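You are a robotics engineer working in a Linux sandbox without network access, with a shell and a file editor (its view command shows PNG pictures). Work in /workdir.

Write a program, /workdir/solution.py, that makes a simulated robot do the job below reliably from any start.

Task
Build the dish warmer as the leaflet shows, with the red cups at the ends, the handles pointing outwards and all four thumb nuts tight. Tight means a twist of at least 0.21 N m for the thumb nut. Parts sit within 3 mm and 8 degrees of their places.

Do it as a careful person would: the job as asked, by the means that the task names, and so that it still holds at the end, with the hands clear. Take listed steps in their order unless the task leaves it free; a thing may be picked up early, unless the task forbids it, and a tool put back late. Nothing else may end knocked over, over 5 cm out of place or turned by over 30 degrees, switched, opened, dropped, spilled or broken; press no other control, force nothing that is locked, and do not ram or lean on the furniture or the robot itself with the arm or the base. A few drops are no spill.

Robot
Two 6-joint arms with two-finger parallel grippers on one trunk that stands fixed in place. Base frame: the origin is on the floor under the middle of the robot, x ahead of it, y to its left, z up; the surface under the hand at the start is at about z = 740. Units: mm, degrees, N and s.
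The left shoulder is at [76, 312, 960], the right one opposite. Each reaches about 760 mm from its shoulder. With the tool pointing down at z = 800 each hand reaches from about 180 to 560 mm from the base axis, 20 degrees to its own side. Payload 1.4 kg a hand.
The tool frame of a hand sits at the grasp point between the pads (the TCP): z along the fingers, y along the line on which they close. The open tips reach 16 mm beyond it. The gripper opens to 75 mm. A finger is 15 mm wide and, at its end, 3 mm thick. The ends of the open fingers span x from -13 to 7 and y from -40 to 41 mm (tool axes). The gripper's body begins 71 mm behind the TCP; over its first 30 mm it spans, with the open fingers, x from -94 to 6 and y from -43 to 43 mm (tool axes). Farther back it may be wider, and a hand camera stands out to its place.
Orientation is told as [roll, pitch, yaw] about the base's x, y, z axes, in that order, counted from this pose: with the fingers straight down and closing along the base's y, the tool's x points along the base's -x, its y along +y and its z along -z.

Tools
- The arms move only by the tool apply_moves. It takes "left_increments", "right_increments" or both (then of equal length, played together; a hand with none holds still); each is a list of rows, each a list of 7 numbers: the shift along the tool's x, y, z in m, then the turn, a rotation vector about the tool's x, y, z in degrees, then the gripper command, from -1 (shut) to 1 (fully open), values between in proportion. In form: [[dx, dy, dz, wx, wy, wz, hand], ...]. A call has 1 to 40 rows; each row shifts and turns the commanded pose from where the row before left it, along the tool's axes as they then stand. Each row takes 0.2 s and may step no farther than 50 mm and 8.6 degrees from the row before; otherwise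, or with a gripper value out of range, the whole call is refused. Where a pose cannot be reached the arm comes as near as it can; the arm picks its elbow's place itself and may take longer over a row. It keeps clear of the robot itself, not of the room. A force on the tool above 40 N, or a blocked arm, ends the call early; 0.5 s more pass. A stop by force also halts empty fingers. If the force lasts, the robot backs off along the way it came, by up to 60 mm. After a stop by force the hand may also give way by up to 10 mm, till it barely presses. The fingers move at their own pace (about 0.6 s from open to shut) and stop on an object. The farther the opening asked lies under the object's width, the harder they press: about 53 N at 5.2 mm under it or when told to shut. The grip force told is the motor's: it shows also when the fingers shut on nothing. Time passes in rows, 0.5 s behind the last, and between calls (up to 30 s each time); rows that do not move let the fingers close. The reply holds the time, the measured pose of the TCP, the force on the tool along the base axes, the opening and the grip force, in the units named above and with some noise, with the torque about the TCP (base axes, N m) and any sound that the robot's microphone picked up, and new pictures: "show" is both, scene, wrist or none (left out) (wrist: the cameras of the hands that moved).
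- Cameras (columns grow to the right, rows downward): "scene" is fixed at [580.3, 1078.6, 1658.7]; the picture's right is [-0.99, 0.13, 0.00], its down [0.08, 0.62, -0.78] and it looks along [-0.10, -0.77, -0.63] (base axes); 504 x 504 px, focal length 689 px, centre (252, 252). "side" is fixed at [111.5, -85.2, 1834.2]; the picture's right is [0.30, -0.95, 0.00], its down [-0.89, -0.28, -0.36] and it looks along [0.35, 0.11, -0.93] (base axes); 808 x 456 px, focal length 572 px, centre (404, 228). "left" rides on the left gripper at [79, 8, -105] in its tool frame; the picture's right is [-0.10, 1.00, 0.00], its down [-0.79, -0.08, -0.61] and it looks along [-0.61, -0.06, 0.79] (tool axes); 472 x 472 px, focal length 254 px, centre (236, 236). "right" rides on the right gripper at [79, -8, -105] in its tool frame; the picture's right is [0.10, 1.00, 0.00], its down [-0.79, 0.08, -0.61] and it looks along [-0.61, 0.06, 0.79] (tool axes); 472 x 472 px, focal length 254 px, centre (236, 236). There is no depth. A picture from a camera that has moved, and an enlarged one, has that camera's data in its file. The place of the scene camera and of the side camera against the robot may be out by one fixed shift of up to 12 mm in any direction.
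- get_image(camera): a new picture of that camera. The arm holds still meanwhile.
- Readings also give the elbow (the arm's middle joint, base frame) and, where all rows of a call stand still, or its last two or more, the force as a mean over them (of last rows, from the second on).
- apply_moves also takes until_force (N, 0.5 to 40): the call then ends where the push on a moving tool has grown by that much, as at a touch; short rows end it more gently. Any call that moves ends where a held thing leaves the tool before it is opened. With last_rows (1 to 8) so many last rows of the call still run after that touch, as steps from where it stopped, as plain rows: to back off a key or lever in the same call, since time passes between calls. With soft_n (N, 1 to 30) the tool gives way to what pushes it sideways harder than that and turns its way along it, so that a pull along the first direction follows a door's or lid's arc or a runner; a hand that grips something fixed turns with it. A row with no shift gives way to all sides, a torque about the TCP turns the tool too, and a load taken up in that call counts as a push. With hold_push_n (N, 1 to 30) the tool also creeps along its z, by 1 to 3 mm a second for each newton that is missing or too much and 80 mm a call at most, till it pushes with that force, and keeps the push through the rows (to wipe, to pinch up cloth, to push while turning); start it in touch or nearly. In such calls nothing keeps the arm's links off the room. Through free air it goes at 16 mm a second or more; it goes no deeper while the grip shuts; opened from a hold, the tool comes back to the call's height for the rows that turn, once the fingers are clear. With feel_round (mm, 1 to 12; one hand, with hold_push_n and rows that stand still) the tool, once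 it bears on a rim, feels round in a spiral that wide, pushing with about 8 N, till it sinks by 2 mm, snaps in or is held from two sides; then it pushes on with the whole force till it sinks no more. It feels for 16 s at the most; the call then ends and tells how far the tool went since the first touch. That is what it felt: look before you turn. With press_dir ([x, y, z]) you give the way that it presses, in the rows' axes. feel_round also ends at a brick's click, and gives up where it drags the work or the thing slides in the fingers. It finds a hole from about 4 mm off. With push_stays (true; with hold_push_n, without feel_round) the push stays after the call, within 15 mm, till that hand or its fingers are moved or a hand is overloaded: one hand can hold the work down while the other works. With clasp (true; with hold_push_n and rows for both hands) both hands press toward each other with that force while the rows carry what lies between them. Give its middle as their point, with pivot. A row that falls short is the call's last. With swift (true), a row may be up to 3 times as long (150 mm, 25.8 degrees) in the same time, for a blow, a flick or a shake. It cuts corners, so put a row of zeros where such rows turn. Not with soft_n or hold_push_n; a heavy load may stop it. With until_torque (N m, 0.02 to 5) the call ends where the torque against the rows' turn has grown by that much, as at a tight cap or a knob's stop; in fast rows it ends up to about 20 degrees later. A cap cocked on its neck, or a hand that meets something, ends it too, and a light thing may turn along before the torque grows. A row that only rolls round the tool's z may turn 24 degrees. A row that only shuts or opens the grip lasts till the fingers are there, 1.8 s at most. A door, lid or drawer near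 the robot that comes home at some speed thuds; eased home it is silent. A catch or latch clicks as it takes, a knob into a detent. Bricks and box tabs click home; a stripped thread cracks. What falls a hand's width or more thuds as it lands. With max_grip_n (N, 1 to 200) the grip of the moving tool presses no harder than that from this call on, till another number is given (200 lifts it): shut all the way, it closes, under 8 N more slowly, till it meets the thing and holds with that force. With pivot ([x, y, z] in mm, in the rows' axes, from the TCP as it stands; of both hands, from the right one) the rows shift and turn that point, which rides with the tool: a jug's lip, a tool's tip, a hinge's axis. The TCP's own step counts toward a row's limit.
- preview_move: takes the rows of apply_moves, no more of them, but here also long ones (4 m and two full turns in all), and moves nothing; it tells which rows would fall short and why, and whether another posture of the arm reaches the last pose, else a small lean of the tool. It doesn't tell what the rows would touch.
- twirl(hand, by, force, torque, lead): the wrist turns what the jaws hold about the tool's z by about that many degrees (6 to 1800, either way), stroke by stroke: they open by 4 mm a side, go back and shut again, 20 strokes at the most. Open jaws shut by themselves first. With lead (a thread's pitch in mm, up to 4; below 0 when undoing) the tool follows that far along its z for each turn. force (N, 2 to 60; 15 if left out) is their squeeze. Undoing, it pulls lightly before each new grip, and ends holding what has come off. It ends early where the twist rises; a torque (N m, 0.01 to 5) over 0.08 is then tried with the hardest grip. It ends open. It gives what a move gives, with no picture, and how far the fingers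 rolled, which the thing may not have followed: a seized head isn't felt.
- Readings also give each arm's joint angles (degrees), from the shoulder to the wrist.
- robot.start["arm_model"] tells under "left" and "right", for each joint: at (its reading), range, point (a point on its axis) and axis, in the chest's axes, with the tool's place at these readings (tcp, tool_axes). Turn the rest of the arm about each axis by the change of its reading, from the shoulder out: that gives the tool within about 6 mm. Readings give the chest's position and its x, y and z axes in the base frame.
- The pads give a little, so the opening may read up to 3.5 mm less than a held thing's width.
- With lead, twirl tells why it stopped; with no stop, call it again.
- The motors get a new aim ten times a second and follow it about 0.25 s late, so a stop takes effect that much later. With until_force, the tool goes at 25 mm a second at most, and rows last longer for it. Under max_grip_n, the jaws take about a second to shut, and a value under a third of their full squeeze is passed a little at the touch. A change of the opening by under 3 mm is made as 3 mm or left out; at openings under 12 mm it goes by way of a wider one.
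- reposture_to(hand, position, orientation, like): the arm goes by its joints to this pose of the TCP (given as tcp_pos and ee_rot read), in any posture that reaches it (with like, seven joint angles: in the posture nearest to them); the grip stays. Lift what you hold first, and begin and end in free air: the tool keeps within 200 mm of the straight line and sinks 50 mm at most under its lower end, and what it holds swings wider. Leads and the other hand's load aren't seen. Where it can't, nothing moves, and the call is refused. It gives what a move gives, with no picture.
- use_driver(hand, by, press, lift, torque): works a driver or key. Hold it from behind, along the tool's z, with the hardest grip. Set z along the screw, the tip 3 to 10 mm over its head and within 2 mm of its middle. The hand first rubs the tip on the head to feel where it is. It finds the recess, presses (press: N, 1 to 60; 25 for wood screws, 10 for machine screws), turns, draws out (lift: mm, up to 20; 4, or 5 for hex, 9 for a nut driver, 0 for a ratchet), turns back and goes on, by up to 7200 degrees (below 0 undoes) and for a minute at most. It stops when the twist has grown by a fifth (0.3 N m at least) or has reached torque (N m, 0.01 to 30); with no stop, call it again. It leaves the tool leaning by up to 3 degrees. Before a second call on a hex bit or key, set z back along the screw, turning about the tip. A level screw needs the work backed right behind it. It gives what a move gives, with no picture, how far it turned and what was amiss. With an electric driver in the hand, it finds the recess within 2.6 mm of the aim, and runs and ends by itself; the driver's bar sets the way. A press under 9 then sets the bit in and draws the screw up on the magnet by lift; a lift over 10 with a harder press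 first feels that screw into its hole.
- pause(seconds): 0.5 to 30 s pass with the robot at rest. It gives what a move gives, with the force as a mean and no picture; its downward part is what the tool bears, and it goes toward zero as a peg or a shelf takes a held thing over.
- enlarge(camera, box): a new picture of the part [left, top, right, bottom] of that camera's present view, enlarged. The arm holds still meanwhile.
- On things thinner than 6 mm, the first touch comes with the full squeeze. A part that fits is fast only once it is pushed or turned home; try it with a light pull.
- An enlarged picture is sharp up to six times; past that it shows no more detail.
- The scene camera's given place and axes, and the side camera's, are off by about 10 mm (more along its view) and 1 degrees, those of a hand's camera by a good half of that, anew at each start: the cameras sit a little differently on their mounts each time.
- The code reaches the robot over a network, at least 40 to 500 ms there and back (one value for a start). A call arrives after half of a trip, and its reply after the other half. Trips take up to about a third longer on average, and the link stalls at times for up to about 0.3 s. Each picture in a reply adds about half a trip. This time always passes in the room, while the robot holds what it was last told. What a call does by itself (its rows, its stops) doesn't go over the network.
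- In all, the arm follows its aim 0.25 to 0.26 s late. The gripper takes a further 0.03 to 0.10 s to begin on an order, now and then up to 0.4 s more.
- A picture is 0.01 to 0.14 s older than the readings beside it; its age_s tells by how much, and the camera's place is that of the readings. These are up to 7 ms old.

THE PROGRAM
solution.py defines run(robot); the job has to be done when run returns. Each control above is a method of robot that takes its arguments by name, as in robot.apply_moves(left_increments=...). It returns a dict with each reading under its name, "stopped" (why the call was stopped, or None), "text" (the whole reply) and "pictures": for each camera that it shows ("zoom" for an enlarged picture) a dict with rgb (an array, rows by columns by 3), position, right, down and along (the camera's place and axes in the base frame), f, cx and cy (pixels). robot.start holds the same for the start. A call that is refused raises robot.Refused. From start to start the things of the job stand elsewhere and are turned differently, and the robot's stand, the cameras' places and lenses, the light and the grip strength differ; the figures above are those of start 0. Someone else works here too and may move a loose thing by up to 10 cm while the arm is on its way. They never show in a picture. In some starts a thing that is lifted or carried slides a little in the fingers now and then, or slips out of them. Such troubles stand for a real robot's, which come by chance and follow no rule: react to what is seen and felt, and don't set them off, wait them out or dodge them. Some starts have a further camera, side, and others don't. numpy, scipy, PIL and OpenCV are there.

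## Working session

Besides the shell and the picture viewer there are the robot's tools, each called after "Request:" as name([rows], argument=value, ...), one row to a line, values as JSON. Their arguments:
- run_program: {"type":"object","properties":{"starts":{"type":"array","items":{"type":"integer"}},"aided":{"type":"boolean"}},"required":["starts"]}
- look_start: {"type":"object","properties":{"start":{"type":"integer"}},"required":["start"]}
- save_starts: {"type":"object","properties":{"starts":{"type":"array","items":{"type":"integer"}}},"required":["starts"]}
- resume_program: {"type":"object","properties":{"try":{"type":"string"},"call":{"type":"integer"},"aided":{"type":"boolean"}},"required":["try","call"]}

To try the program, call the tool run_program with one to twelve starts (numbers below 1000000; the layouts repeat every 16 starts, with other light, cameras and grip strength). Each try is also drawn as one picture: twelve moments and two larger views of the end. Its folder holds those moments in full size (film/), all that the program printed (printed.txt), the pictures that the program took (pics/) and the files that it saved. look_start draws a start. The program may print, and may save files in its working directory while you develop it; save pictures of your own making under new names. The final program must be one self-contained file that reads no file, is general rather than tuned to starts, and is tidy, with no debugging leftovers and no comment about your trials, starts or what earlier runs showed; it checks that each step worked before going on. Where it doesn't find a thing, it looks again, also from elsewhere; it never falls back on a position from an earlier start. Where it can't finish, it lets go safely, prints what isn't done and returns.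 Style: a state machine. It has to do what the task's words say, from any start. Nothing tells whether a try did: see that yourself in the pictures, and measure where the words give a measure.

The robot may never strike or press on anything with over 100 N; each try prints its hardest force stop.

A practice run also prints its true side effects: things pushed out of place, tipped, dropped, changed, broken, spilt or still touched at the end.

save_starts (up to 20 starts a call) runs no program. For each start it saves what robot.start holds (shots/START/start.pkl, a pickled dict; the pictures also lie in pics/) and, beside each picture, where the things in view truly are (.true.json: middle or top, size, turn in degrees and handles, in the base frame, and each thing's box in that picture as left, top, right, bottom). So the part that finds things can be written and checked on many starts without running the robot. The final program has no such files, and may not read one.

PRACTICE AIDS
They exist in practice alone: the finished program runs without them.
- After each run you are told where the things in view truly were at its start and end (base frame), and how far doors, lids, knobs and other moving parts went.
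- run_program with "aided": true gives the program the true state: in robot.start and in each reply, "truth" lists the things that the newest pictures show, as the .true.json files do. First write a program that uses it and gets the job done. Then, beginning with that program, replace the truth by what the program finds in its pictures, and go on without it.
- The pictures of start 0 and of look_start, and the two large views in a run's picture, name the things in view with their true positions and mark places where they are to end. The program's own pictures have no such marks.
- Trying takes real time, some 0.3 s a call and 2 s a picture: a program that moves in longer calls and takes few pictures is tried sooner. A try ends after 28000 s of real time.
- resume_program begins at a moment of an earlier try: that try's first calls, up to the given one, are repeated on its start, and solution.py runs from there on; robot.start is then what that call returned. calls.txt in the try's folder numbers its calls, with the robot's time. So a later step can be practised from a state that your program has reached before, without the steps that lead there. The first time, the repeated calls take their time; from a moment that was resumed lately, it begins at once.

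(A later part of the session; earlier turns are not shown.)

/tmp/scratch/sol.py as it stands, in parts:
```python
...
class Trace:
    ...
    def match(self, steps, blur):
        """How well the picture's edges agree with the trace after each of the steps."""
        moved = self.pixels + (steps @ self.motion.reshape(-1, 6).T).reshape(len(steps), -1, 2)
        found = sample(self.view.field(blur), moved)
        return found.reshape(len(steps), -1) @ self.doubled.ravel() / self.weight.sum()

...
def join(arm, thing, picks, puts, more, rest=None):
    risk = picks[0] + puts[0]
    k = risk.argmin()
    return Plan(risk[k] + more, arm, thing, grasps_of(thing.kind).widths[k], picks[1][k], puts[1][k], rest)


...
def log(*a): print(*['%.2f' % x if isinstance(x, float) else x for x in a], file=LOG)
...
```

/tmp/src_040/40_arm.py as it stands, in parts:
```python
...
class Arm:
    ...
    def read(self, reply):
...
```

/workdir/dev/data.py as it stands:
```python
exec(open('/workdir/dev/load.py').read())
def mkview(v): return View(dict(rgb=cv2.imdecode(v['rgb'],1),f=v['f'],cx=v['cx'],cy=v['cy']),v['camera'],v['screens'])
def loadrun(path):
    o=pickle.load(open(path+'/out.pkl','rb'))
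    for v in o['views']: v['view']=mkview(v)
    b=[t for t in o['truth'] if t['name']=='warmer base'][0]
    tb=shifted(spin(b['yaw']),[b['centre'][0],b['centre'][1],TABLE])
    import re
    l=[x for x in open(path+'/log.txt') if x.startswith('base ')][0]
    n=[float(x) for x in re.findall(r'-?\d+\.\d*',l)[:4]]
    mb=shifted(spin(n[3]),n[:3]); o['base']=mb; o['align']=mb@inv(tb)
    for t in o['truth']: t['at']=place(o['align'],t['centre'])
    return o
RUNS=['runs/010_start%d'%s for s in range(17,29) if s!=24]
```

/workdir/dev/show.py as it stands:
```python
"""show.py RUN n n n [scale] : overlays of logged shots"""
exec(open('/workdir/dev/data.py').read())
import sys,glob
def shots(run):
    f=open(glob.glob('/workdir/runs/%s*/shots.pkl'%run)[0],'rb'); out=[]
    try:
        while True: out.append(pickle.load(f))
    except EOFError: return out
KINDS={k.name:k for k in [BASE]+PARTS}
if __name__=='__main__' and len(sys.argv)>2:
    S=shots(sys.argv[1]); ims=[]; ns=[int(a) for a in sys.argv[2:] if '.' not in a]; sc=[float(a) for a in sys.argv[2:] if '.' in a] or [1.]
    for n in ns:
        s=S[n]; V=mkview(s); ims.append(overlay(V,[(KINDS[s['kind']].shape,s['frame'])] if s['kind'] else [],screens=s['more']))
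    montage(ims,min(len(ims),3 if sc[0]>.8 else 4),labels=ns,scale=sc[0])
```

View /tmp/v.png

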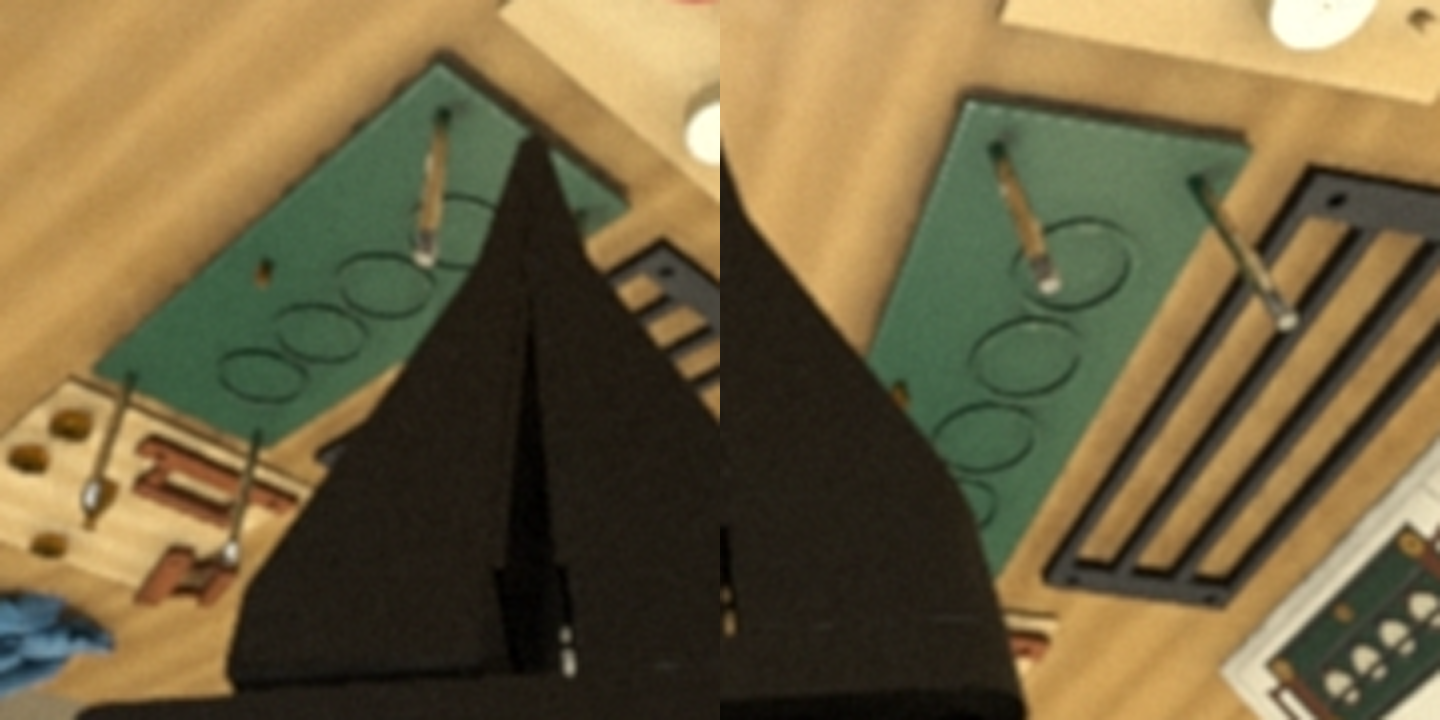

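```bash
cd /workdir; cat > /tmp/t2.py <<'E'
import glob,re
for p in sorted(glob.glob('runs/03[5-9]*/log.txt')+glob.glob('runs/040*/log.txt')):
    L=open(p).read().split('\n'); out=[]
    if not any(l.startswith('find base') for l in L): continue
    for l in L[:60]:
        if l.startswith('find base'):
            v=[(float(a),float(b)) for a,b in re.findall(r'\(np.float64\(([\d.]+)\), np.float64\(([\d.]+)\)\)',l)]
            v.sort(reverse=True); out.append('| F %.2f/%.2f'%(v[0][0],v[1][0]) if len(v)>1 else '| F -')
        elif l.startswith('  sight'):
            m=re.match(r'  sight (\d) sup ([\d.]+)',l); out.append(('' if m[1]=='1' else '*')+m[2][2:])
        elif l.startswith('base '): break
    print(p[5:18].ljust(14),' '.join(out)[:170])
E
python3 /tmp/t2.py; cat dev/src/45_calib.py dev/src/40_arm.py
```

```text
036_start37/l  | F - 78 79 79 80 79 74 75 | F - 84 81 85 85 83 86 85
036_start38/l  | F - 77 75 78 75 77 74 75 | F - 82 82 83 84 84 80 81
036_start39/l  | F - 86 84 86 85 82 85 82 | F - 81 81 83 84 83 76 83
036_start40/l  | F - 85 86 84
036_start42/l  | F - 80 82 81 82 79 83 80 | F - 82 83 83 85 83 80 85
036_start43/l  | F - 76 76 79 79 76 78 80 | F - 83 81 79 82 82 83 82
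037_start64/l  | F 0.73/0.73 80 78 82 78 77 84 75 | F 0.71/0.71 82 74 84 83 81 84 81
037_start65/l  | F 0.74/0.63 82 86 87 86 85 87 86 | F 0.74/0.74 84 81 84 85 84 85 86
037_start66/l  | F 0.46/0.38 | F 0.71/0.58 82 81 79 81 81 81 79 | F 0.76/0.75 81 81 84 83 84 73 84
037_start68/l  | F 0.62/0.43 79 77 76 74 77 73 78 | F 0.69/0.51 77 76 75 78 78 77 62
037_start70/l  | F 0.73/0.56 86 82 85 85 82 84 84 | F 0.64/0.64 73 74 74 77 75 77 76
037_start72/l  | F 0.61/0.45 78 79 75 76 79 78 72 | F 0.64/0.64 74 74 74 74 66 74 72
037_start73/l  | F 0.60/0.59 | F 0.62/0.62 75 72 75 75 76 74 74 | F 0.77/0.76 85 85 83 83 85 84 81
037_start76/l  | F 0.77/0.58 84 84 83 85 82 81 85 | F 0.74/0.73 76 83 83 84 85 82 80
038_start80/l  | F 0.74/0.74 83 81 83 82 84 82 77 | F 0.71/0.71 79 76 82 78 83 82 83
038_start81/l  | F 0.71/0.70 75 86 85 86 84 85 84 | F 0.60/0.60 75 71 73 72 70 73 74
038_start87/l  | F 0.70/0.70 86 82 85 84 84 85 85 | F 0.72/0.72 77 79 79 78 70 79 79
038_start88/l  | F 0.67/0.51 83 81 80 80 81 81 82 | F 0.74/0.69 81 80 82 82 83 80 80
038_start89/l  | F 0.70/0.70 79 81 83 83 82 80 80 | F 0.64/0.63 75 77 76 74 74 77 77
038_start92/l  | F 0.66/0.46 79 77 80 76 79 72 77 | F 0.70/0.70 80 74 82 83 78 81 83
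039_start100/  | F 0.68/0.52 83 84 80 80 83 78 82 | F 0.76/0.76 81 80 81 81 80 83 82
039_start102/  | F 0.72/0.57 86 83 85 84 85 83 83 | F 0.72/0.72 79 80 82 83 81 82 79
039_start107/  | F 0.68/0.68 80 71 79 82 79 81 76 | F 0.70/0.70 76 81 83 81 81 80 81
039_start97/l  | F 0.69/0.69 73 84 83 83 83 83 81 | F 0.76/0.75 81 84 86 85 85 86 86
039_start98/l  | F 0.50/0.46 | F 0.73/0.55 83 82 82 84 81 | F 0.72/0.50 79 83 83 81 83 82 81 | F 0.70/0.70 79 82 83 80 80
039_start99/l  | F 0.65/0.65 77 64 74 77 75 75 73 | F 0.66/0.47 77 78 80 80 81 78 80
040_start109/  | F 0.68/0.68 79 77 81 76 79 79 80 | F 0.73/0.73 83 82 84 85 82 82 85
040_start110/  | F 0.74/0.74 84 79 86 86 84 83 84 | F 0.65/0.65 76 71 75 77 79 69 73
040_start111/  | F 0.58/0.58 | F 0.61/0.61 73 73 74 75 75 72 67 | F 0.69/0.68 78 80 77 79 79 77 79
040_start112/  | F 0.79/0.78 83 82 84 81 84 86 76 | F 0.66/0.65 72 77 72 78 79 79 77
040_start117/  | F 0.75/0.55 81 82 81 82 84 83 80 | F 0.68/0.67 79 76 77 77 79 80 79
040_start119/  | F 0.57/0.39 | F 0.58/0.56 | F 0.35/0.33 | F 0.58/0.37 | F 0.57/0.56 | F 0.34/0.32 | F 0.41/0.38 | F 0.54/0.50 | F 0.34/0.33 | F 0.57/0.38 | F 0.57/0.56 | F 0.33/0.32
040_start120/  | F 0.73/0.73 87 86 83 84 86 | F 0.73/0.72 85 86 86 85 86 84 79 | F 0.63/0.63 72 73 75 71 74 71
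040_start121/  | F 0.69/0.69 82 80 82 81 82 80 80 | F 0.64/0.64 72 77 68 72 76 75 77
040_start122/  | F 0.76/0.62 86 79 85 87 87 85 84 | F 0.70/0.70 82 82 83 84 82 80 84
040_start124/  | F 0.74/0.55 84 84 82 86 85 80 80 | F 0.71/0.70 80 77 82 83 84 84 83

# ---------------------------------------------------------------- calibration

def whitener(fitted, eye, slack):
    """Turns the error of a fitted pose into standard deviations."""
    return np.linalg.inv(np.linalg.cholesky(blur_of(fitted, eye, slack)))


class Calibration:
    """Finds the arms' errors from what each camera sees of its fingers and of the base."""

    EXPECTED = np.array([2.0] * 6 + [3, 3, 3, 0.7, 1.2, 0.7] + [7, 6, 8, 0.5, 0.5, 0.5])

    def __init__(self, arms):
        self.arms = arms
        self.fingers, self.sightings = {arm: [] for arm in arms}, {arm: [] for arm in arms}
        self.places = []    # x, y and heading of the base wherever it has stood

    def add_fingers(self, arm, fitted):
        slack = spread(0.1, 0.1, 0.03, 0.03)
        self.fingers[arm].append((fitted.frame, whitener(fitted, arm.given_mount[:3, 3], slack)))

    def add_place(self, frame):
        self.places.append([*frame[:2, 3], heading(frame)])

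    def add_sighting(self, arm, view, fitted):
        white = whitener(fitted, view.eye, spread(0.4, 0.4, 0.12, 0.12))
        self.sightings[arm].append((arm.joints, view.camera, fitted.frame, white, len(self.places) - 1))

    @staticmethod
    def frames(places):
        places = np.reshape(places, (-1, 3))
        return shifted(spin(places[:, 2]), np.c_[places[:, :2], np.full(len(places), TABLE)])

    def residuals(self, values):
        out = [np.ravel(values[36:] - np.ravel(self.places)) / 100]
        for arm, errors in zip(self.arms, values[:36].reshape(2, 18)):
            out.append(errors / self.EXPECTED)
            tool = arm.given_mount @ inv(nudged(arm.given_mount, errors[12:]))
            out += [white @ gap(frame, tool) for frame, white in self.fingers[arm]]
            if self.sightings[arm]:
                joints, camera, frame, white, index = map(np.array, zip(*self.sightings[arm]))
                base = camera @ inv(arm.camera_at(joints, errors)) @ self.frames(values[36:])[index]
                out.append(np.ravel(white @ gap(frame, base)[..., None]))
        return np.concatenate(out)

    def solve(self):
        """Corrects the arms and gives the pose of the base where it now stands."""
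        start = np.concatenate([arm.errors for arm in self.arms] + self.places)
        values = least_squares(self.residuals, start, max_nfev=4).x
        values = least_squares(self.residuals, values, loss="soft_l1", f_scale=3, max_nfev=4).x
        for arm, errors in zip(self.arms, values[:36].reshape(2, 18)):
            arm.errors = errors
        self.places = values[36:].reshape(-1, 3).tolist()
        return self.frames(self.places)[-1] if self.places else None


# ---------------------------------------------------------------- the arms

STIFFNESS = np.array([1.4, 1.4, 1.4, 0.7, 0.2, 0.2])    # of the joints, in N m a degree
STRETCHED = 26.0    # the elbow's least angle; with a straighter arm the force readings go wild


class Setback(Exception):
    """A step has not gone as it was meant to."""


class Stopped(Setback):
    """The robot has ended a move early."""


class Chain:
    """An arm's kinematics as its motors read them: yaw, three pitches, wrist yaw and roll."""

    def __init__(self, model, chest):
        real = [0, 1, 3, 4, 5, 6]
        self.zero, self.limits = np.array(model["at"])[real], np.array(model["range"])[real]
        self.axes = unit(np.array(model["axis"])[real])
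        self.points = np.array(model["point"])[real] + chest
        axes = Rotation.from_matrix(np.array(model["tool_axes"]).T).as_matrix()
        self.tool = pose(np.add(model["tcp"], chest), axes)
        if self.axes[5] @ axes[:, 2] < 0:    # in both arms, the roll counts the way that a nut tightens
            self.axes[5], self.zero[5], self.limits[5] = -self.axes[5], -self.zero[5], -self.limits[5, ::-1]
        self.wrist = self.points[4] + self.axes[4] * (self.axes[4] @ (self.points[5] - self.points[4]))

    def forward(self, joints):
        out = np.eye(4)
        for k, (axis, point) in enumerate(zip(self.axes, self.points)):
            turn = rot(np.multiply.outer(joints[..., k] - self.zero[k], axis))
            out = out @ pose(point - turn @ point, turn)
        return out @ self.tool

    def inverse(self, tool, stretched=-np.inf):
        """Joint angles with the elbow up; it stays at the stretched angle where the pose is too far."""
        def about(axis, a, b):
            flat = np.sum(a * b, -1) - np.sum(a * axis, -1) * np.sum(b * axis, -1)
            return np.degrees(np.arctan2(np.sum(np.cross(a, b) * axis, -1), flat))

        def turned(axis, degrees):
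            return rot(np.multiply.outer(degrees, axis))

        def flat(v):
            return v - np.multiply.outer(v @ pitch, pitch)

        yaw, pitch, _, _, swivel, roll = self.axes
        foot, shoulder, elbow, cuff = self.points[:4]
        moved = tool @ inv(self.tool)
        wrist = place(moved, self.wrist) - foot
        q1 = about(yaw, self.wrist - foot, wrist)
        back = turned(yaw, -q1)
        rotation, wrist = back @ moved[..., :3, :3], (back @ wrist[..., None])[..., 0] + foot
        side = np.cross(swivel, roll) @ pitch
        q5 = np.degrees(np.arcsin(np.clip(rotation @ roll @ pitch, -1, 1))
                        - np.arcsin(roll @ pitch)) * np.sign(side)
        total = about(pitch, turned(swivel, q5) @ roll, rotation @ roll)
        rest = turned(swivel, -q5) @ turned(pitch, -total) @ rotation
        q6 = about(roll, swivel, rest @ swivel)
        reach = flat(wrist - turned(pitch, total) @ (self.wrist - cuff) - shoulder)
        upper, lower = flat(elbow - shoulder), flat(cuff - elbow)
        cosine = (np.sum(reach ** 2, -1) - upper @ upper - lower @ lower) / (
            2 * np.linalg.norm(upper) * np.linalg.norm(lower))
        bend = about(pitch, upper, lower)
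        q3 = np.sign(bend) * np.degrees(np.arccos(np.clip(cosine, -1, 1))) - bend
        q3 = np.maximum(q3, stretched - self.zero[2])
        q2 = about(pitch, upper + turned(pitch, q3) @ lower, reach)
        return wrap(np.stack([q1, q2, q3, total - q2 - q3, q5, q6], -1) + self.zero)


def read_pose(reply, hand):
    turn = Rotation.from_euler("xyz", reply[hand + "_ee_rot"], degrees=True).as_matrix()
    return pose(reply[hand + "_tcp_pos"], turn @ DOWN)


def read_camera(picture):
    axes = np.array([picture[name] for name in ("right", "down", "along")]).T
    return pose(picture["position"], Rotation.from_matrix(axes).as_matrix())


def lead(joints, way):
    """How far the command has to lead each joint before it follows this way against its friction."""
    stretch = np.sin(joints[..., 1:2] * RAD) * np.eye(6)[1]
    return ([0, -0.05, -0.2, -0.03, 0, 0] - 0.4 * stretch
            + way * ([0.24, 0.88, 0.9, 0.74, 0.87, 0.8] + 0.92 * stretch))


class Arm:
    """One arm: where it is read to be, where it is told to be, and where it truly is."""

    def __init__(self, hand, start):
        self.hand, self.side = hand, 1 if hand == "left" else -1
        self.chain = Chain(start["arm_model"][hand], np.array(start["chest position"]))
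        self.picture = start["pictures"][hand]
        self.given_mount = inv(read_pose(start, hand)) @ read_camera(self.picture)
        self.errors = np.zeros(18)    # joint offsets, then steps of the arm's stand and camera
        self.load, self.burden = None, 0.0    # the thing in the hand, and the weight borne
        self.mishaps = []                     # poses of the tool at which something has failed
        self.read(start)
        self.command, self.jaws = self.joints, self.opening

    def read(self, reply):
        joints = self.chain.inverse(read_pose(reply, self.hand))
        if self.load:
            self.load.move(self.tool_at(joints) @ inv(self.tool))
        self.joints = joints
        self.posture = list(reply[self.hand + "_joint angles"])
        self.opening = reply[self.hand + "_grip_width"]
        self.twist = reply[self.hand + "_wrist_torque"][2]

    def stand(self, errors):
        foot = pose(self.chain.points[0])
        return nudged(foot, errors[6:12]) @ inv(foot)

    def tool_at(self, joints, errors=None):
        errors = self.errors if errors is None else errors
        return self.stand(errors) @ self.chain.forward(joints + errors[:6])

    def camera_at(self, joints, errors):
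        return self.tool_at(joints, errors) @ nudged(self.given_mount, errors[12:])

    @property
    def tool(self):
        return self.tool_at(self.joints)

    @property
    def mount(self):
        return nudged(self.given_mount, self.errors[12:])

    def joints_for(self, tool):
        joints = self.chain.inverse(inv(self.stand(self.errors)) @ tool, STRETCHED + self.errors[2])
        return joints - self.errors[:6]

    def room(self, joints):
        """Degrees left to a joint's limit, or to a stretched or folded elbow; negative if none."""
        low, high = self.chain.limits.T + [[3, 3, 0, 3, 12, 3], [-3, -3, -36, -3, -12, -3]]
        low[2] = STRETCHED + 0.3
        return np.minimum((joints - low) / [1, 1, 3, 1, 1, 1], high - joints).min(-1)

    def sag(self, joints):
        """How far the burden bends the joints at each of these postures."""
        rise = self.chain.forward(joints[..., None, :] + 0.01 * np.eye(6))[..., 2, 3]
        lever = (rise - self.chain.forward(joints)[..., None, 2, 3]) / (0.01 * RAD) / 1000
        return self.burden * lever / STIFFNESS

    def paced(self, path):
        """Postures along a finely given path, as far apart as one row may take them."""
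        tools = self.chain.forward(path)
        steps = gap(tools[:-1], tools[1:])
        rows = np.maximum(np.linalg.norm(steps[:, :3], axis=1) / (28 if self.load else 42),
                          np.linalg.norm(steps[:, 3:], axis=1) / 7.5)
        reached = np.r_[0, rows.cumsum()]
        share = np.linspace(0, reached[-1], int(reached[-1]) + 2)[1:]
        return np.column_stack([np.interp(share, reached, joint) for joint in path.T])

    def commands(self, path):
        """The joint commands that take the arm along a path in spite of its friction."""
        path = np.vstack([self.joints, path])
        steps = np.diff(path, axis=0)
        ways = np.sign(steps) * (abs(steps) > 0.02) * (np.ptp(path, axis=0) > 0.08)
        for k in range(1, len(ways)):
            ways[k] = np.where(ways[k] == 0, ways[k - 1], ways[k])
        self.way = ways[-1]  #dev
        return path + self.sag(path) + lead(path, np.vstack([ways[0], ways]))

    def rows(self, track):
        """Joint commands as the rows of a move."""
        tools = self.chain.forward(track)
        steps = inv(tools[:-1]) @ tools[1:]
        grip = np.full(len(steps), np.clip(self.jaws / 37.5 - 1, -1, 1))
        return np.c_[steps[:, :3, 3] / 1000, rotvec(steps[:, :3, :3]), grip]


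class Rig:
    """Sends the arms' moves to the robot and takes the pictures of the hand cameras."""

    def __init__(self, robot):
        self.robot = robot
        self.arms = {hand: Arm(hand, robot.start) for hand in HANDS}

    def call(self, name, **arguments):
        reply = getattr(self.robot, name)(**arguments)
        called(self, name, arguments, reply)  #dev
        for arm in self.arms.values():
            if arm.hand + "_tcp_pos" in reply:
                arm.read(reply)
            if reply["stopped"]:
                arm.command = arm.joints
        for arm in self.arms.values():
            if arm.load and arm.opening < 4:
                raise Setback(f"the {arm.load.kind.name} has slipped out of the hand")
        return reply

    def anchor(self, arm):
        """Makes the robot's own command known again; the hand has to be in free air."""
        tool = arm.chain.forward(arm.joints)
        turn = Rotation.from_matrix(tool[:3, :3] @ DOWN).as_euler("xyz", degrees=True)
        joints = arm.joints
        with suppress(self.robot.Refused):
            self.call("reposture_to", hand=arm.hand, position=tool[:3, 3].tolist(),
                      orientation=turn.tolist(), like=arm.posture)
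            arm.command = joints

    def play(self, commands, rest=0, **options):
        """Runs the arms' joint commands together."""
        length = max(len(c) for c in commands.values())
        tracks = {arm: np.vstack([arm.command, c, np.tile(c[-1], (length - len(c) + rest, 1))])
                  for arm, c in commands.items()}
        turn = 25.5 if options.get("swift") else 8.5
        while True:
            rows = {arm: arm.rows(track) for arm, track in tracks.items()}
            long = np.flatnonzero(np.any([
                (np.linalg.norm(r[:, :3], axis=1) > 0.049) | (np.linalg.norm(r[:, 3:6], axis=1) > turn)
                for r in rows.values()], 0))
            if not len(long):
                break
            tracks = {arm: np.insert(t, long + 1, (t[long] + t[long + 1]) / 2, 0)
                      for arm, t in tracks.items()}
        for first in range(0, len(next(iter(rows.values()))), 40):
            reply = self.call("apply_moves", **options, **{
                arm.hand + "_increments": r[first:first + 40].tolist() for arm, r in rows.items()})
            if reply["stopped"] or "out of reach" in reply["text"]:
                for arm in tracks:
                    arm.command = arm.joints
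                raise Stopped(reply["stopped"] or "an arm has fallen short of its way")
        for arm, track in tracks.items():
            arm.command = track[-1]

    def follow(self, paths, free=True, **options):
        """Takes the arms along paths of joint angles; free says that they touch nothing."""
        before = {arm: arm.joints for arm in paths}  #dev
        paths = {arm: path.clip(*(arm.chain.limits + [2, -2]).T) for arm, path in paths.items()}
        self.play({arm: arm.commands(path) for arm, path in paths.items()}, 2, **options)
        for arm in paths:
            log('   ', arm.hand, len(paths[arm]), 'free' if free else 'touch', 'miss', gap(arm.tool_at(paths[arm][-1]), arm.tool), 'lead', arm.command - arm.joints, 'F', self.last[arm.hand + '_contact_force'], 'w', arm.opening)  #dev
            record(arm, before[arm], paths[arm], free)  #dev
            if free and not close(arm.tool, arm.tool_at(paths[arm][-1]), 18, 4):
                raise Setback("an arm has not got where it was sent")

    def glide(self, goals, pace=14.0, free=True):
        """Takes the tools in step along straight lines, each through its list of poses."""
        paths, tools = {arm: [] for arm in goals}, {arm: arm.tool for arm in goals}
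        for stage in zip(*goals.values()):
            steps = np.array([gap(tools[arm], goal) for arm, goal in zip(goals, stage)])
            count = int(max(np.linalg.norm(steps[:, :3], axis=1).max() / pace,
                            np.linalg.norm(steps[:, 3:], axis=1).max() / 5)) + 1
            for arm, step, goal in zip(goals, steps, stage):
                line = nudged(tools[arm], np.outer(np.arange(1, count + 1) / count, step))
                paths[arm] += list(arm.joints_for(line))
                tools[arm] = goal
        self.follow({arm: np.array(path) for arm, path in paths.items()}, free)

    def home_in(self, goals):
        """Takes the tools to poses close by, making up for what they fall short; says if they got there."""
        more = dict.fromkeys(goals, ORIGIN)
        for allowed in (2.2, 2.7, 3.5, 5):
            self.glide({arm: [shifted(goal, more[arm])] for arm, goal in goals.items()}, 6, free=False)
            misses = {arm: gap(arm.tool, goal)[:3] for arm, goal in goals.items()}
            if all(np.linalg.norm(miss @ arm.tool[:3, :3] * [1, 0.6, 1]) < allowed
                   for arm, miss in misses.items()):
                return True
            more = {arm: np.clip(more[arm] + 0.4 * misses[arm], -6, 6) for arm in goals}
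        return False

    def jaws(self, openings, relax=False, squeeze=200):
        """Opens or shuts the hands; relax takes off whatever the arms press with."""
        if relax:
            self.play({arm: arm.joints[None] + lead(arm.joints, 0) for arm in openings})
        for arm, opening in openings.items():
            arm.jaws = opening
        self.play({arm: arm.command[None] for arm in openings}, 1, max_grip_n=squeeze)

    def look(self, arm, points=None, margin=0.0, box=None):
        """A view of the hand's camera, enlarged round the points or to a box if given."""
        camera = arm.tool @ arm.mount
        if points is not None:
            view = View(arm.picture, camera)
            pixels = view.project(points)
            depth = np.linalg.norm(points - view.eye, axis=1).min()
            half = np.clip(np.ptp(pixels, axis=0).max() / 2 + margin * view.f / depth, 75, 236)
            middle = np.clip((pixels.min(0) + pixels.max(0)) / 2, half, view.size - half)
            box = np.r_[middle - half, middle + half]
        if box is None:
            picture = self.call("get_image", camera=arm.hand)["pictures"][arm.hand]
        else:
            box = [int(round(edge)) for edge in box]
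            picture = self.call("enlarge", camera=arm.hand, box=box)["pictures"]["zoom"]
        return View(picture, camera, hand_screens(arm.opening) @ inv(arm.tool))
```

```bash
cd /workdir; L=runs/040_start122/log.txt; sed -n '850,905p' $L | cut -c1-200; cat runs/040_start122/printed.txt | tail -5
```

```text
    offset [-3.18  1.89 32.49] tilt 0.84
    right 8 touch miss [-0.1  -0.5   1.23 -0.1  -0.2   0.61] lead [-0.03  1.71  0.07 -0.3  -0.06 -0.11] F [0.3, 1.3, 3.0] w 20.70
    track handle sup 0.84 seen 0.82 ev 159 [-0.1   0.01  0.21 -0.21  0.25  0.04] #232
    in hand [ 1.7   0.05 15.24] [-0.49 -0.   -0.87]
    track base sup 0.68 seen 0.36 ev 223 [-0.38 -0.26 -1.35 -0.    0.05  0.22] #233
    offset [ 0.31  0.75 17.06] tilt 0.15
    right 34 touch miss [ 2.07  0.51  3.67  0.26 -0.21 -0.18] lead [-0.08 -1.92  1.31 -1.14 -0.93 -0.81] F [4.4, 10.5, 0.3] w 20.70
    track handle sup 0.83 seen 0.78 ev 149 [-0.04  0.01  0.05  0.1   0.32  0.01] #234
    in hand [ 1.68  0.05 15.22] [-0.5  -0.   -0.87]
    track base sup 0.60 seen 0.32 ev 178 [ 1.41 -0.24  0.86  0.14  0.08 -0.04] #235
    offset [-1.02  0.59  0.47] tilt 0.20
    right 4 free miss [-0.73 -0.88 -8.89 -0.5   0.24 -0.01] lead [-0.05  0.84 -2.28  1.72 -0.04 -0.05] F [-2.6, -6.1, -2.2] w 30.80
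== CHECK call 488 t 899.70 cpu 73.79
    track base sup 0.70 seen 0.18 ev 206 [ 1.68  0.05 -1.14 -0.28 -0.13  0.5 ] #236
    track handle sup 0.82 seen 0.95 ev 164 [-0.   -0.04  1.88 -8.94 -0.21 -0.5 ] #237
  checked handle True [ 0.1  -0.01  1.76 -8.83 -0.23 -0.41]
== CHOOSE call 489 t 899.70 cpu 74.00
== CHOOSE call 489 t 899.70 cpu 74.00
  plan thumb nut right 0.12 direct [ 469. -408.  755.] lean 30/30 put [393. 141. 860.]
== PICK call 489 t 899.70 cpu 74.66
    right 15 free miss [2.47 1.49 2.73 0.16 0.19 0.37] lead [-0.43  0.85  1.79 -1.82 -0.68 -0.67] F [-1.4, 0.6, 2.9] w 41.70
    track thumb nut sup 0.77 seen 1.00 ev 95 [ 0.61 -1.46 -1.25 -0.38 -0.14 -0.  ] #238
    right 5 free miss [-0.68  0.87  0.64 -0.05  0.21  0.38] lead [-0.36  1.28  0.64 -0.97 -0.85 -0.51] F [0.9, 1.3, 3.2] w 41.70
    right 2 touch miss [ 0.74  0.47  0.95 -0.   -0.06  0.03] lead [-0.32  1.2   0.86 -0.96 -0.01  0.75] F [-0.7, 0.7, 2.8] w 41.70
    gripped [26.0] 27.60
    !! apply_moves stopped in row 9 (right hand): the held thing left the tool; the commanded pose is now the measured one | right joints allow a turn about the tool's z of: [70.0, -170.0] stopped in 
SETBACK the thumb nut has slipped out of the hand
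== RECOVER call 496 t 914.80 cpu 74.93
    right 7 touch miss [-1.27 -0.2  -0.41 -0.03 -0.39  0.01] lead [ 0.31 -0.77 -2.02  1.49  0.92  0.86] F [0.1, -1.3, -4.0] w 8.10
== CHOOSE call 501 t 921.60 cpu 74.95
== SEARCH call 501 t 921.60 cpu 74.95
    right 29 free miss [ 0.12  0.29 -1.6   0.64  0.24 -0.13] lead [ 0.37  1.23 -1.12  1.1   1.47 -0.41] F [-5.1, -4.8, -0.2] w 0.00
  likely [(np.float64(0.15), array([ 464., -402.,  818.])), (np.float64(0.4), array([396., 146., 846.])), (np.float64(0.4), array([396., 146., 852.]))]
  searched thumb nut [(np.float64(0.74), array([ 466., -398.,  755.]), 0)]
    right 16 free miss [-3.21 -0.82  1.75 -0.14  0.52 -0.45] lead [-0.07  1.58 -1.35  0.34 -1.21  0.44] F [-8.1, 4.8, -1.3] w 0.00
  likely [(np.float64(0.12), array([ 464., -402.,  818.])), (np.float64(0.4), array([396., 146., 846.])), (np.float64(0.4), array([396., 146., 852.]))]
  searched thumb nut [(np.float64(0.8), array([ 465., -396.,  755.]), 1)]
== CHOOSE call 505 t 933.60 cpu 75.51
  plan thumb nut right 0.19 direct [ 416. -215.  750.] lean 7/45 put [400. 139. 859.]
== PICK call 505 t 933.60 cpu 76.16
    right 15 free miss [-0.26 -1.5  -3.   -0.17  0.19 -0.15] lead [ 0.4   0.85 -1.29 -0.46  0.73  0.8 ] F [-7.8, -1.6, -0.2] w 41.40
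    track thumb nut sup 0.82 seen 1.00 ev 86 [-1.38  2.95 -0.03 -0.73 -1.06 -0.38] #241
    right 5 free miss [ 1.37  0.12 -0.81 -0.32 -0.04 -0.57] lead [ 0.21  0.9   1.11 -0.87  0.62  0.17] F [1.6, -0.8, 2.5] w 41.40
    right 2 touch miss [ 1.21 -0.3   0.3   0.21 -0.06  0.07] lead [ 0.13  1.12  0.99 -0.86 -0.7  -0.57] F [0.0, -0.4, 2.8] w 41.40
    gripped [26.6] 27.60
    right 6 free miss [ 1.29 -0.9  -1.6   0.06 -0.22  0.19] lead [-0.11 -1.99 -1.12  1.12 -0.01 -0.48] F [-0.1, 1.1, -4.6] w 26.60
    track thumb nut sup 0.72 seen 0.79 ev 52 [-0.51 -0.09  0.99  0.27 -0.42  0.28] #242
    in hand [-1.3  -0.2  13.89] [ 0.7  -0.   -0.71]
== FIT call 513 t 948.30 cpu 76.42
    right 22 free miss [ 0.75 -2.2  -5.33 -1.21 -0.23 -0.47] lead [ 0.28  1.48 -1.98  1.13 -2.02  0.4 ] F [-10.8, -6.6, -0.8] w 26.60
    track thumb nut sup 0.95 seen 0.79 ev 69 [-0.04  0.15 -0.73 -0.03  0.01  0.02] #243
    in hand [-1.36 -0.19 13.98] [ 0.7  -0.   -0.71]
    track base sup 0.79 seen 0.29 ev 187 [-4.83  1.58  0.25  0.37 -0.35 -0.3 ] #244
    offset [ 2.62  5.07 33.17] tilt 1.17
    lowest 8
    right 2 free miss [ 1.01 -1.61 -2.74 -0.66  0.27 -0.26] lead [ 0.38 -2.48  1.1  -1.35 -1.24  0.72] F [11.6, 6.6, -2.2] w 26.60
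Not done: thumb nut
```

```bash
cd /workdir; L=runs/040_start122/log.txt; sed -n '1205,1470p' $L | grep -v " miss " | cut -c1-200
```

```text
    nut height 1.71 in tool [ 1.93  0.89 14.5 ]
    stroked 113.87 0.12 26.90 False
    track thumb nut sup 0.78 seen 1.00 ev 84 [-0.16  0.07 -1.09  0.13 -0.    0.  ] #311
    nut height 0.77 in tool [ 2.48  1.05 13.65]
    stroked 114.37 0.05 26.90 False
    track thumb nut sup 0.74 seen 1.00 ev 81 [ 0.07  0.21 -0.64  0.12 -0.03 -0.01] #312
    nut height 0.21 in tool [ 1.64  1.41 14.22]
    stroked 114.39 0.10 26.60 False
    track thumb nut sup 0.73 seen 1.00 ev 80 [-0.04 -0.21 -0.88  0.1  -0.2   0.  ] #313
    nut height -0.62 in tool [ 1.09  1.77 13.45]
    stroked 113.78 0.26 26.30 True
    track thumb nut sup 0.72 seen 1.00 ev 80 [-0.1   0.39 -0.01  0.03  0.15 -0.01] #314
    nut height -0.55 in tool [ 1.06  1.37 13.49]
    wrench moved 1.4 twist 0.33 w 26.30 57.40
    wrench moved 2.4 twist 0.40 w 26.00 57.10
    wrench moved 1.0 twist 0.50 w 26.00 57.00
== CHOOSE call 815 t 1593.10 cpu 88.83
  plan thumb nut right 0.09 direct [ 413. -409.  748.] lean 8/0 put [ 304. -147.  861.]
== PICK call 815 t 1593.10 cpu 89.21
    track thumb nut sup 0.84 seen 1.00 ev 88 [ 1.75 -1.    0.25 -1.15 -0.83 -0.18] #315
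    gripped [26.6] 27.60
    !! apply_moves stopped in row 9 (right hand): the held thing left the tool; the commanded pose is now the measured one | right joints allow a turn about the tool's z of: [130.0, -110.0] stopped in
SETBACK the thumb nut has slipped out of the hand
== RECOVER call 822 t 1608.30 cpu 89.29
== CHOOSE call 827 t 1614.90 cpu 89.30
== SEARCH call 827 t 1614.90 cpu 89.31
  likely [(np.float64(0.18), array([ 411., -409.,  818.])), (np.float64(0.4), array([ 304., -147.,  846.])), (np.float64(0.4), array([ 304., -147.,  852.]))]
  searched thumb nut []
  likely [(np.float64(0.13), array([ 411., -409.,  818.])), (np.float64(0.4), array([ 304., -147.,  846.])), (np.float64(0.4), array([ 304., -147.,  852.]))]
  searched thumb nut []
  likely [(np.float64(0.11), array([ 411., -409.,  818.])), (np.float64(0.4), array([ 304., -147.,  846.])), (np.float64(0.4), array([ 304., -147.,  852.]))]
  searched thumb nut [(np.float64(0.71), array([ 293., -583.,  751.]), 2)]
== CHOOSE call 833 t 1631.20 cpu 89.73
  plan thumb nut right 0.04 direct [ 293. -583.  747.] lean 0/0 put [ 304. -147.  859.]
== PICK call 833 t 1631.20 cpu 90.19
    track thumb nut sup 0.52 seen 1.00 ev 54 [-1.91 -4.04 -1.52  0.31  1.16 -0.  ] #319
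SETBACK the thumb nut is not where it was
== RECOVER call 836 t 1638.30 cpu 90.37
== CHOOSE call 841 t 1645.20 cpu 90.39
== SEARCH call 841 t 1645.20 cpu 90.39
  likely [(np.float64(0.67), array([ 292., -588.,  748.])), (np.float64(0.4), array([ 304., -147.,  846.])), (np.float64(0.4), array([ 304., -147.,  852.]))]
  searched thumb nut [(np.float64(0.67), array([ 292., -588.,  748.]), 1)]
  likely [(np.float64(0.73), array([ 291., -587.,  749.])), (np.float64(0.4), array([ 304., -147.,  846.])), (np.float64(0.4), array([ 304., -147.,  852.]))]
  searched thumb nut [(np.float64(0.73), array([ 291., -587.,  749.]), 1)]
== CHOOSE call 845 t 1655.50 cpu 90.50
  plan thumb nut right 0.05 direct [ 291. -587.  747.] lean 0/0 put [ 304. -147.  859.]
== PICK call 845 t 1655.50 cpu 90.88
    track thumb nut sup 0.64 seen 1.00 ev 67 [ 0.75 -1.62 -1.48 -0.42  2.01  0.  ] #322
    gripped [28.3] 27.60
    track thumb nut sup 0.61 seen 0.96 ev 63 [ 3.8   1.71  1.26 -1.73 -0.67  0.01] #323
    in hand [ 4.4  -0.74 13.66] [ 0.02 -0.01 -1.  ]
== FIT call 855 t 1670.90 cpu 91.26
    track thumb nut sup 0.78 seen 0.96 ev 80 [-0.33  0.91 -0.28  0.21  0.52 -0.01] #324
    in hand [ 4.86 -0.73 13.87] [ 0.02 -0.01 -1.  ]
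    track base sup 0.74 seen 0.39 ev 338 [-0.81  1.36 -3.5  -0.43 -0.16  0.06] #325
    offset [-5.31 -4.94 39.67] tilt 0.12
    lowest 8
    track thumb nut sup 0.73 seen 0.96 ev 76 [-0.37  0.81  0.65  0.08  0.15 -0.02] #326
    in hand [ 5.28 -0.77 13.73] [ 0.02 -0.01 -1.  ]
    track base sup 0.61 seen 0.23 ev 243 [ 1.01 -1.76 -1.04 -0.22 -0.15 -0.07] #327
    offset [-1.86 -0.8  21.14] tilt 0.07
    track thumb nut sup 0.64 seen 0.96 ev 66 [-0.04 -0.04  0.41  0.11  0.74 -0.05] #328
    in hand [ 5.19 -0.79 13.57] [ 0.02 -0.01 -1.  ]
    track base sup 0.60 seen 0.20 ev 230 [ 0.42  0.12 -0.81 -0.19 -0.03  0.03] #329
    offset [0.51 0.32 8.03] tilt 0.35
== CHECK call 864 t 1687.30 cpu 92.49
    track base sup 0.46 seen 0.13 ev 127 [-0.12 -0.14 -0.2  -0.1  -0.1   0.03] #330
    track base sup 0.71 seen 0.40 ev 333 [-0.37  0.25  1.75  0.07  0.11 -0.17] #331
    track thumb nut sup 0.65 seen 1.00 ev 68 [ 0.11 -0.85 -1.   -0.14  2.51 -0.01] #332
  checked thumb nut True [ 0.13 -0.82  7.17 -0.02  2.29 -0.  ]
== CHOOSE call 866 t 1687.30 cpu 93.16
== TIGHTEN call 866 t 1687.30 cpu 93.16
    track thumb nut sup 0.44 seen 1.00 ev 47 [ 1.05  1.58 -0.53  0.92  1.86 -0.04] #333
SETBACK the thumb nut is not on its rod
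== RECOVER call 868 t 1696.00 cpu 93.34
== CHOOSE call 873 t 1703.00 cpu 93.35
== SEARCH call 873 t 1703.00 cpu 93.35
  likely [(np.float64(0.32), array([ 304., -147.,  846.])), (np.float64(0.38), array([ 304., -146.,  846.])), (np.float64(0.38), array([ 304., -146.,  852.]))]
  searched thumb nut []
  likely [(np.float64(0.49), array([ 304., -145.,  845.])), (np.float64(0.53), array([ 304., -145.,  845.])), (np.float64(0.53), array([ 303., -145.,  847.]))]
  searched thumb nut []
  likely [(np.float64(0.48), array([ 304., -145.,  845.])), (np.float64(0.51), array([ 304., -145.,  845.])), (np.float64(0.51), array([ 303., -145.,  847.]))]
  searched thumb nut []
  likely [(np.float64(0.54), array([ 302., -145.,  846.])), (np.float64(0.57), array([ 303., -146.,  846.])), (np.float64(0.56), array([ 302., -145.,  847.]))]
  searched thumb nut [(np.float64(0.55), array([ 425., -330.,  769.]), 45)]
== SURVEY call 881 t 1725.00 cpu 98.67
  round ['thumb nut']
  round ['thumb nut']
  round ['thumb nut']
  found board 0.73 [ 521. -320.  748.] tilt 0 head -0
  found board 0.70 [522. 333. 748.] tilt 0 head -0
== CHOOSE call 932 t 1789.80 cpu 105.27
SETBACK no thumb nut is in sight
== RECOVER call 932 t 1789.80 cpu 105.28
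== CHOOSE call 934 t 1794.20 cpu 105.29
== SEARCH call 934 t 1794.20 cpu 105.29
  likely [(np.float64(0.49), array([ 304., -145.,  842.])), (np.float64(0.49), array([ 304., -146.,  845.])), (np.float64(0.48), array([ 305., -146.,  847.]))]
  searched thumb nut []
  likely [(np.float64(0.58), array([ 304., -146.,  844.])), (np.float64(0.59), array([ 304., -147.,  846.])), (np.float64(0.58), array([ 304., -147.,  847.]))]
  searched thumb nut []
  likely [(np.float64(0.53), array([ 304., -146.,  844.])), (np.float64(0.55), array([ 304., -147.,  846.])), (np.float64(0.53), array([ 304., -147.,  847.]))]
  searched thumb nut []
  likely [(np.float64(0.57), array([ 304., -146.,  844.])), (np.float64(0.59), array([ 304., -146.,  846.])), (np.float64(0.58), array([ 304., -146.,  847.]))]
  searched thumb nut []
== SURVEY call 943 t 1820.90 cpu 109.94
  round ['thumb nut']
  round ['thumb nut']
  round ['thumb nut']
  found board 0.73 [ 521. -320.  748.] tilt 0 head -0
  found board 0.70 [522. 333. 748.] tilt 0 head -0
== CHOOSE call 994 t 1885.60 cpu 116.39
SETBACK no thumb nut is in sight
== RECOVER call 994 t 1885.60 cpu 116.39
== CHOOSE call 996 t 1889.90 cpu 116.40
== SEARCH call 996 t 1889.90 cpu 116.40
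  likely [(np.float64(0.35), array([ 304., -146.,  838.])), (np.float64(0.46), array([ 304., -146.,  846.])), (np.float64(0.46), array([ 304., -146.,  852.]))]
  searched thumb nut []
  likely [(np.float64(0.47), array([ 304., -150.,  841.])), (np.float64(0.53), array([ 304., -147.,  847.])), (np.float64(0.53), array([ 304., -146.,  852.]))]
  searched thumb nut []
  likely [(np.float64(0.38), array([ 304., -150.,  841.])), (np.float64(0.49), array([ 304., -147.,  847.])), (np.float64(0.48), array([ 304., -146.,  852.]))]
  searched thumb nut []
  likely [(np.float64(0.45), array([ 304., -148.,  842.])), (np.float64(0.54), array([ 304., -147.,  845.])), (np.float64(0.54), array([ 304., -145.,  849.]))]
  searched thumb nut []
== SURVEY call 1005 t 1916.70 cpu 120.77
  round ['thumb nut']
  round ['thumb nut']
  round ['thumb nut']
  found board 0.73 [ 521. -320.  748.] tilt 0 head -0
  found board 0.70 [522. 333. 748.] tilt 0 head -0
== CHOOSE call 1056 t 1981.50 cpu 127.17
SETBACK no thumb nut is in sight
== RECOVER call 1056 t 1981.50 cpu 127.17
== CHOOSE call 1058 t 1985.80 cpu 127.18
== SEARCH call 1058 t 1985.80 cpu 127.18
  likely [(np.float64(0.38), array([ 304., -146.,  838.])), (np.float64(0.38), array([ 304., -146.,  846.])), (np.float64(0.38), array([ 304., -146.,  852.]))]
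  searched thumb nut [(np.float64(0.66), array([345., -27., 790.]), 37)]
  likely [(np.float64(0.47), array([ 302., -150.,  839.])), (np.float64(0.47), array([ 303., -147.,  845.])), (np.float64(0.46), array([ 304., -147.,  847.]))]
  searched thumb nut [(np.float64(0.66), array([345., -27., 790.]), 37)]
== CHOOSE call 1063 t 1997.50 cpu 129.40
  plan thumb nut left inf direct [345. -27. 790.] lean 37/0 put [ 304. -146.  864.]
SETBACK the thumb nut cannot be reached
== RECOVER call 1063 t 1997.50 cpu 132.36
== CHOOSE call 1065 t 2003.50 cpu 132.37
== SEARCH call 1065 t 2003.50 cpu 132.37
  likely [(np.float64(0.33), array([345., -27., 790.])), (np.float64(0.45), array([ 304., -146.,  846.])), (np.float64(0.42), array([ 304., -146.,  852.]))]
  searched thumb nut []
  likely [(np.float64(0.31), array([345., -27., 790.])), (np.float64(0.42), array([ 304., -146.,  846.])), (np.float64(0.41), array([ 304., -146.,  852.]))]
  searched thumb nut []
  likely [(np.float64(0.3), array([345., -27., 790.])), (np.float64(0.41), array([ 304., -146.,  846.])), (np.float64(0.4), array([ 304., -146.,  852.]))]
  searched thumb nut []
  likely [(np.float64(0.29), array([345., -27., 790.])), (np.float64(0.48), array([ 303., -146.,  845.])), (np.float64(0.46), array([ 303., -146.,  846.]))]
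  searched thumb nut [(np.float64(0.55), array([ 288., -178.,  755.]), 35)]
== SURVEY call 1073 t 2023.50 cpu 136.90
```

View /workdir/runs/040_start122/film.png

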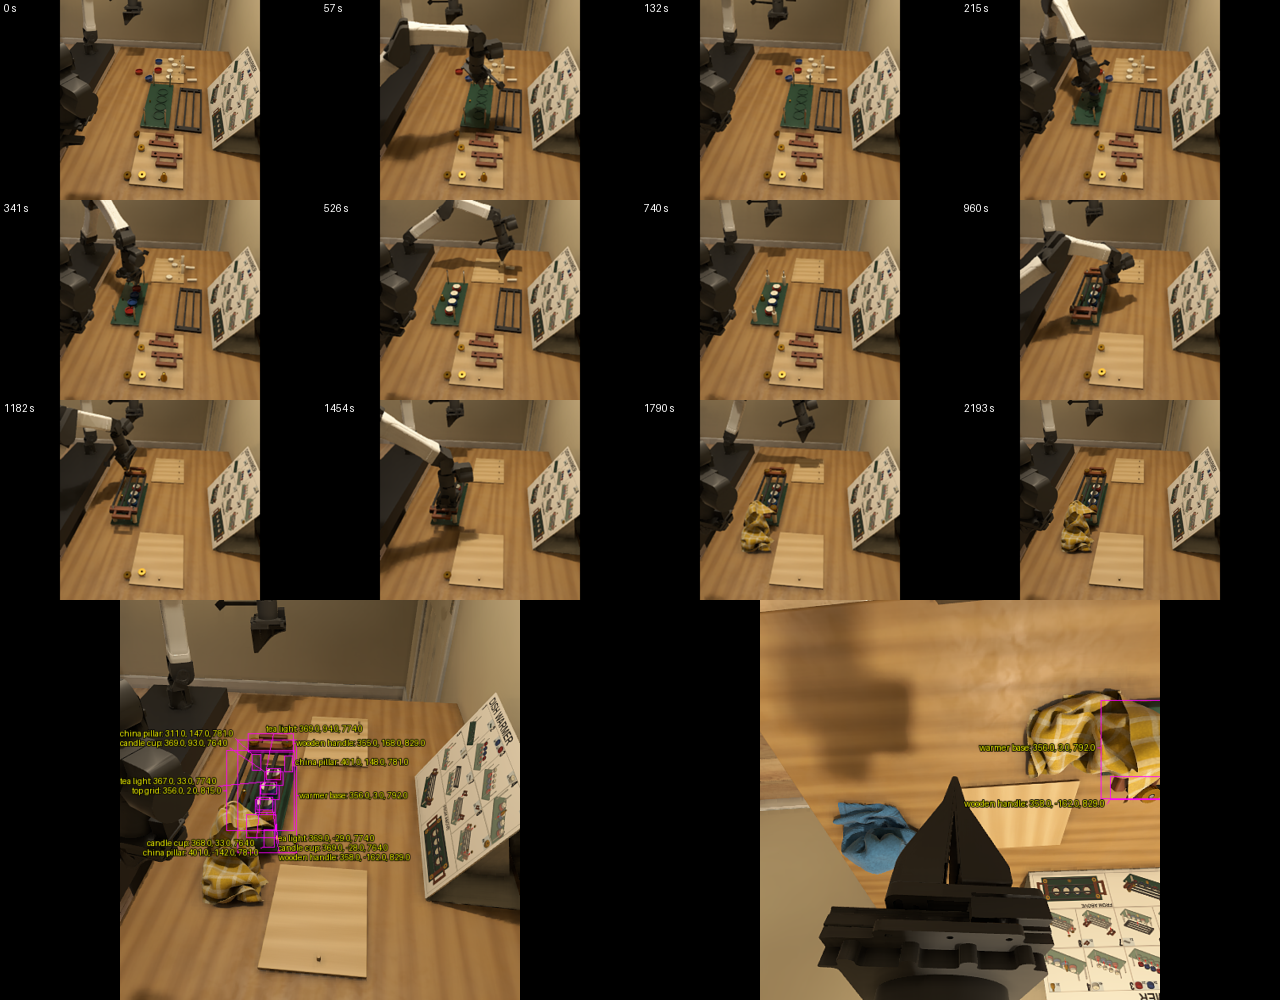

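```bash
cd /workdir; python3 dev/show.py 040_start122 315 316 317 318 319 322 323 324 326 328 332 333 0.75; sed -n '1238,1243p' runs/040_start122/log.txt | cut -c1-700;  sed -n '873,876p' runs/040_start122/log.txt | cut -c1-700
```

```text
    right 5 free miss [ 0.7  -0.05 -1.33 -0.01  0.29 -0.15] lead [ 0.18  0.64  1.2  -1.04  0.74  0.6 ] F [1.2, -0.6, 2.7] w 42.00
    right 2 touch miss [ 1.02 -0.34  1.45  0.03 -0.12  0.16] lead [ 0.02  1.25  0.96 -1.02 -0.78 -0.63] F [0.8, 0.7, 1.9] w 42.00
    gripped [26.6] 27.60
    !! apply_moves stopped in row 9 (right hand): the held thing left the tool; the commanded pose is now the measured one | right joints allow a turn about the tool's z of: [130.0, -110.0] stopped in row 9 (right hand): the held thing left the tool; the commanded pose is now the measured one
SETBACK the thumb nut has slipped out of the hand
== RECOVER call 822 t 1608.30 cpu 89.29
    right 2 touch miss [ 0.74  0.47  0.95 -0.   -0.06  0.03] lead [-0.32  1.2   0.86 -0.96 -0.01  0.75] F [-0.7, 0.7, 2.8] w 41.70
    gripped [26.0] 27.60
    !! apply_moves stopped in row 9 (right hand): the held thing left the tool; the commanded pose is now the measured one | right joints allow a turn about the tool's z of: [70.0, -170.0] stopped in row 9 (right hand): the held thing left the tool; the commanded pose is now the measured one
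SETBACK the thumb nut has slipped out of the hand
```

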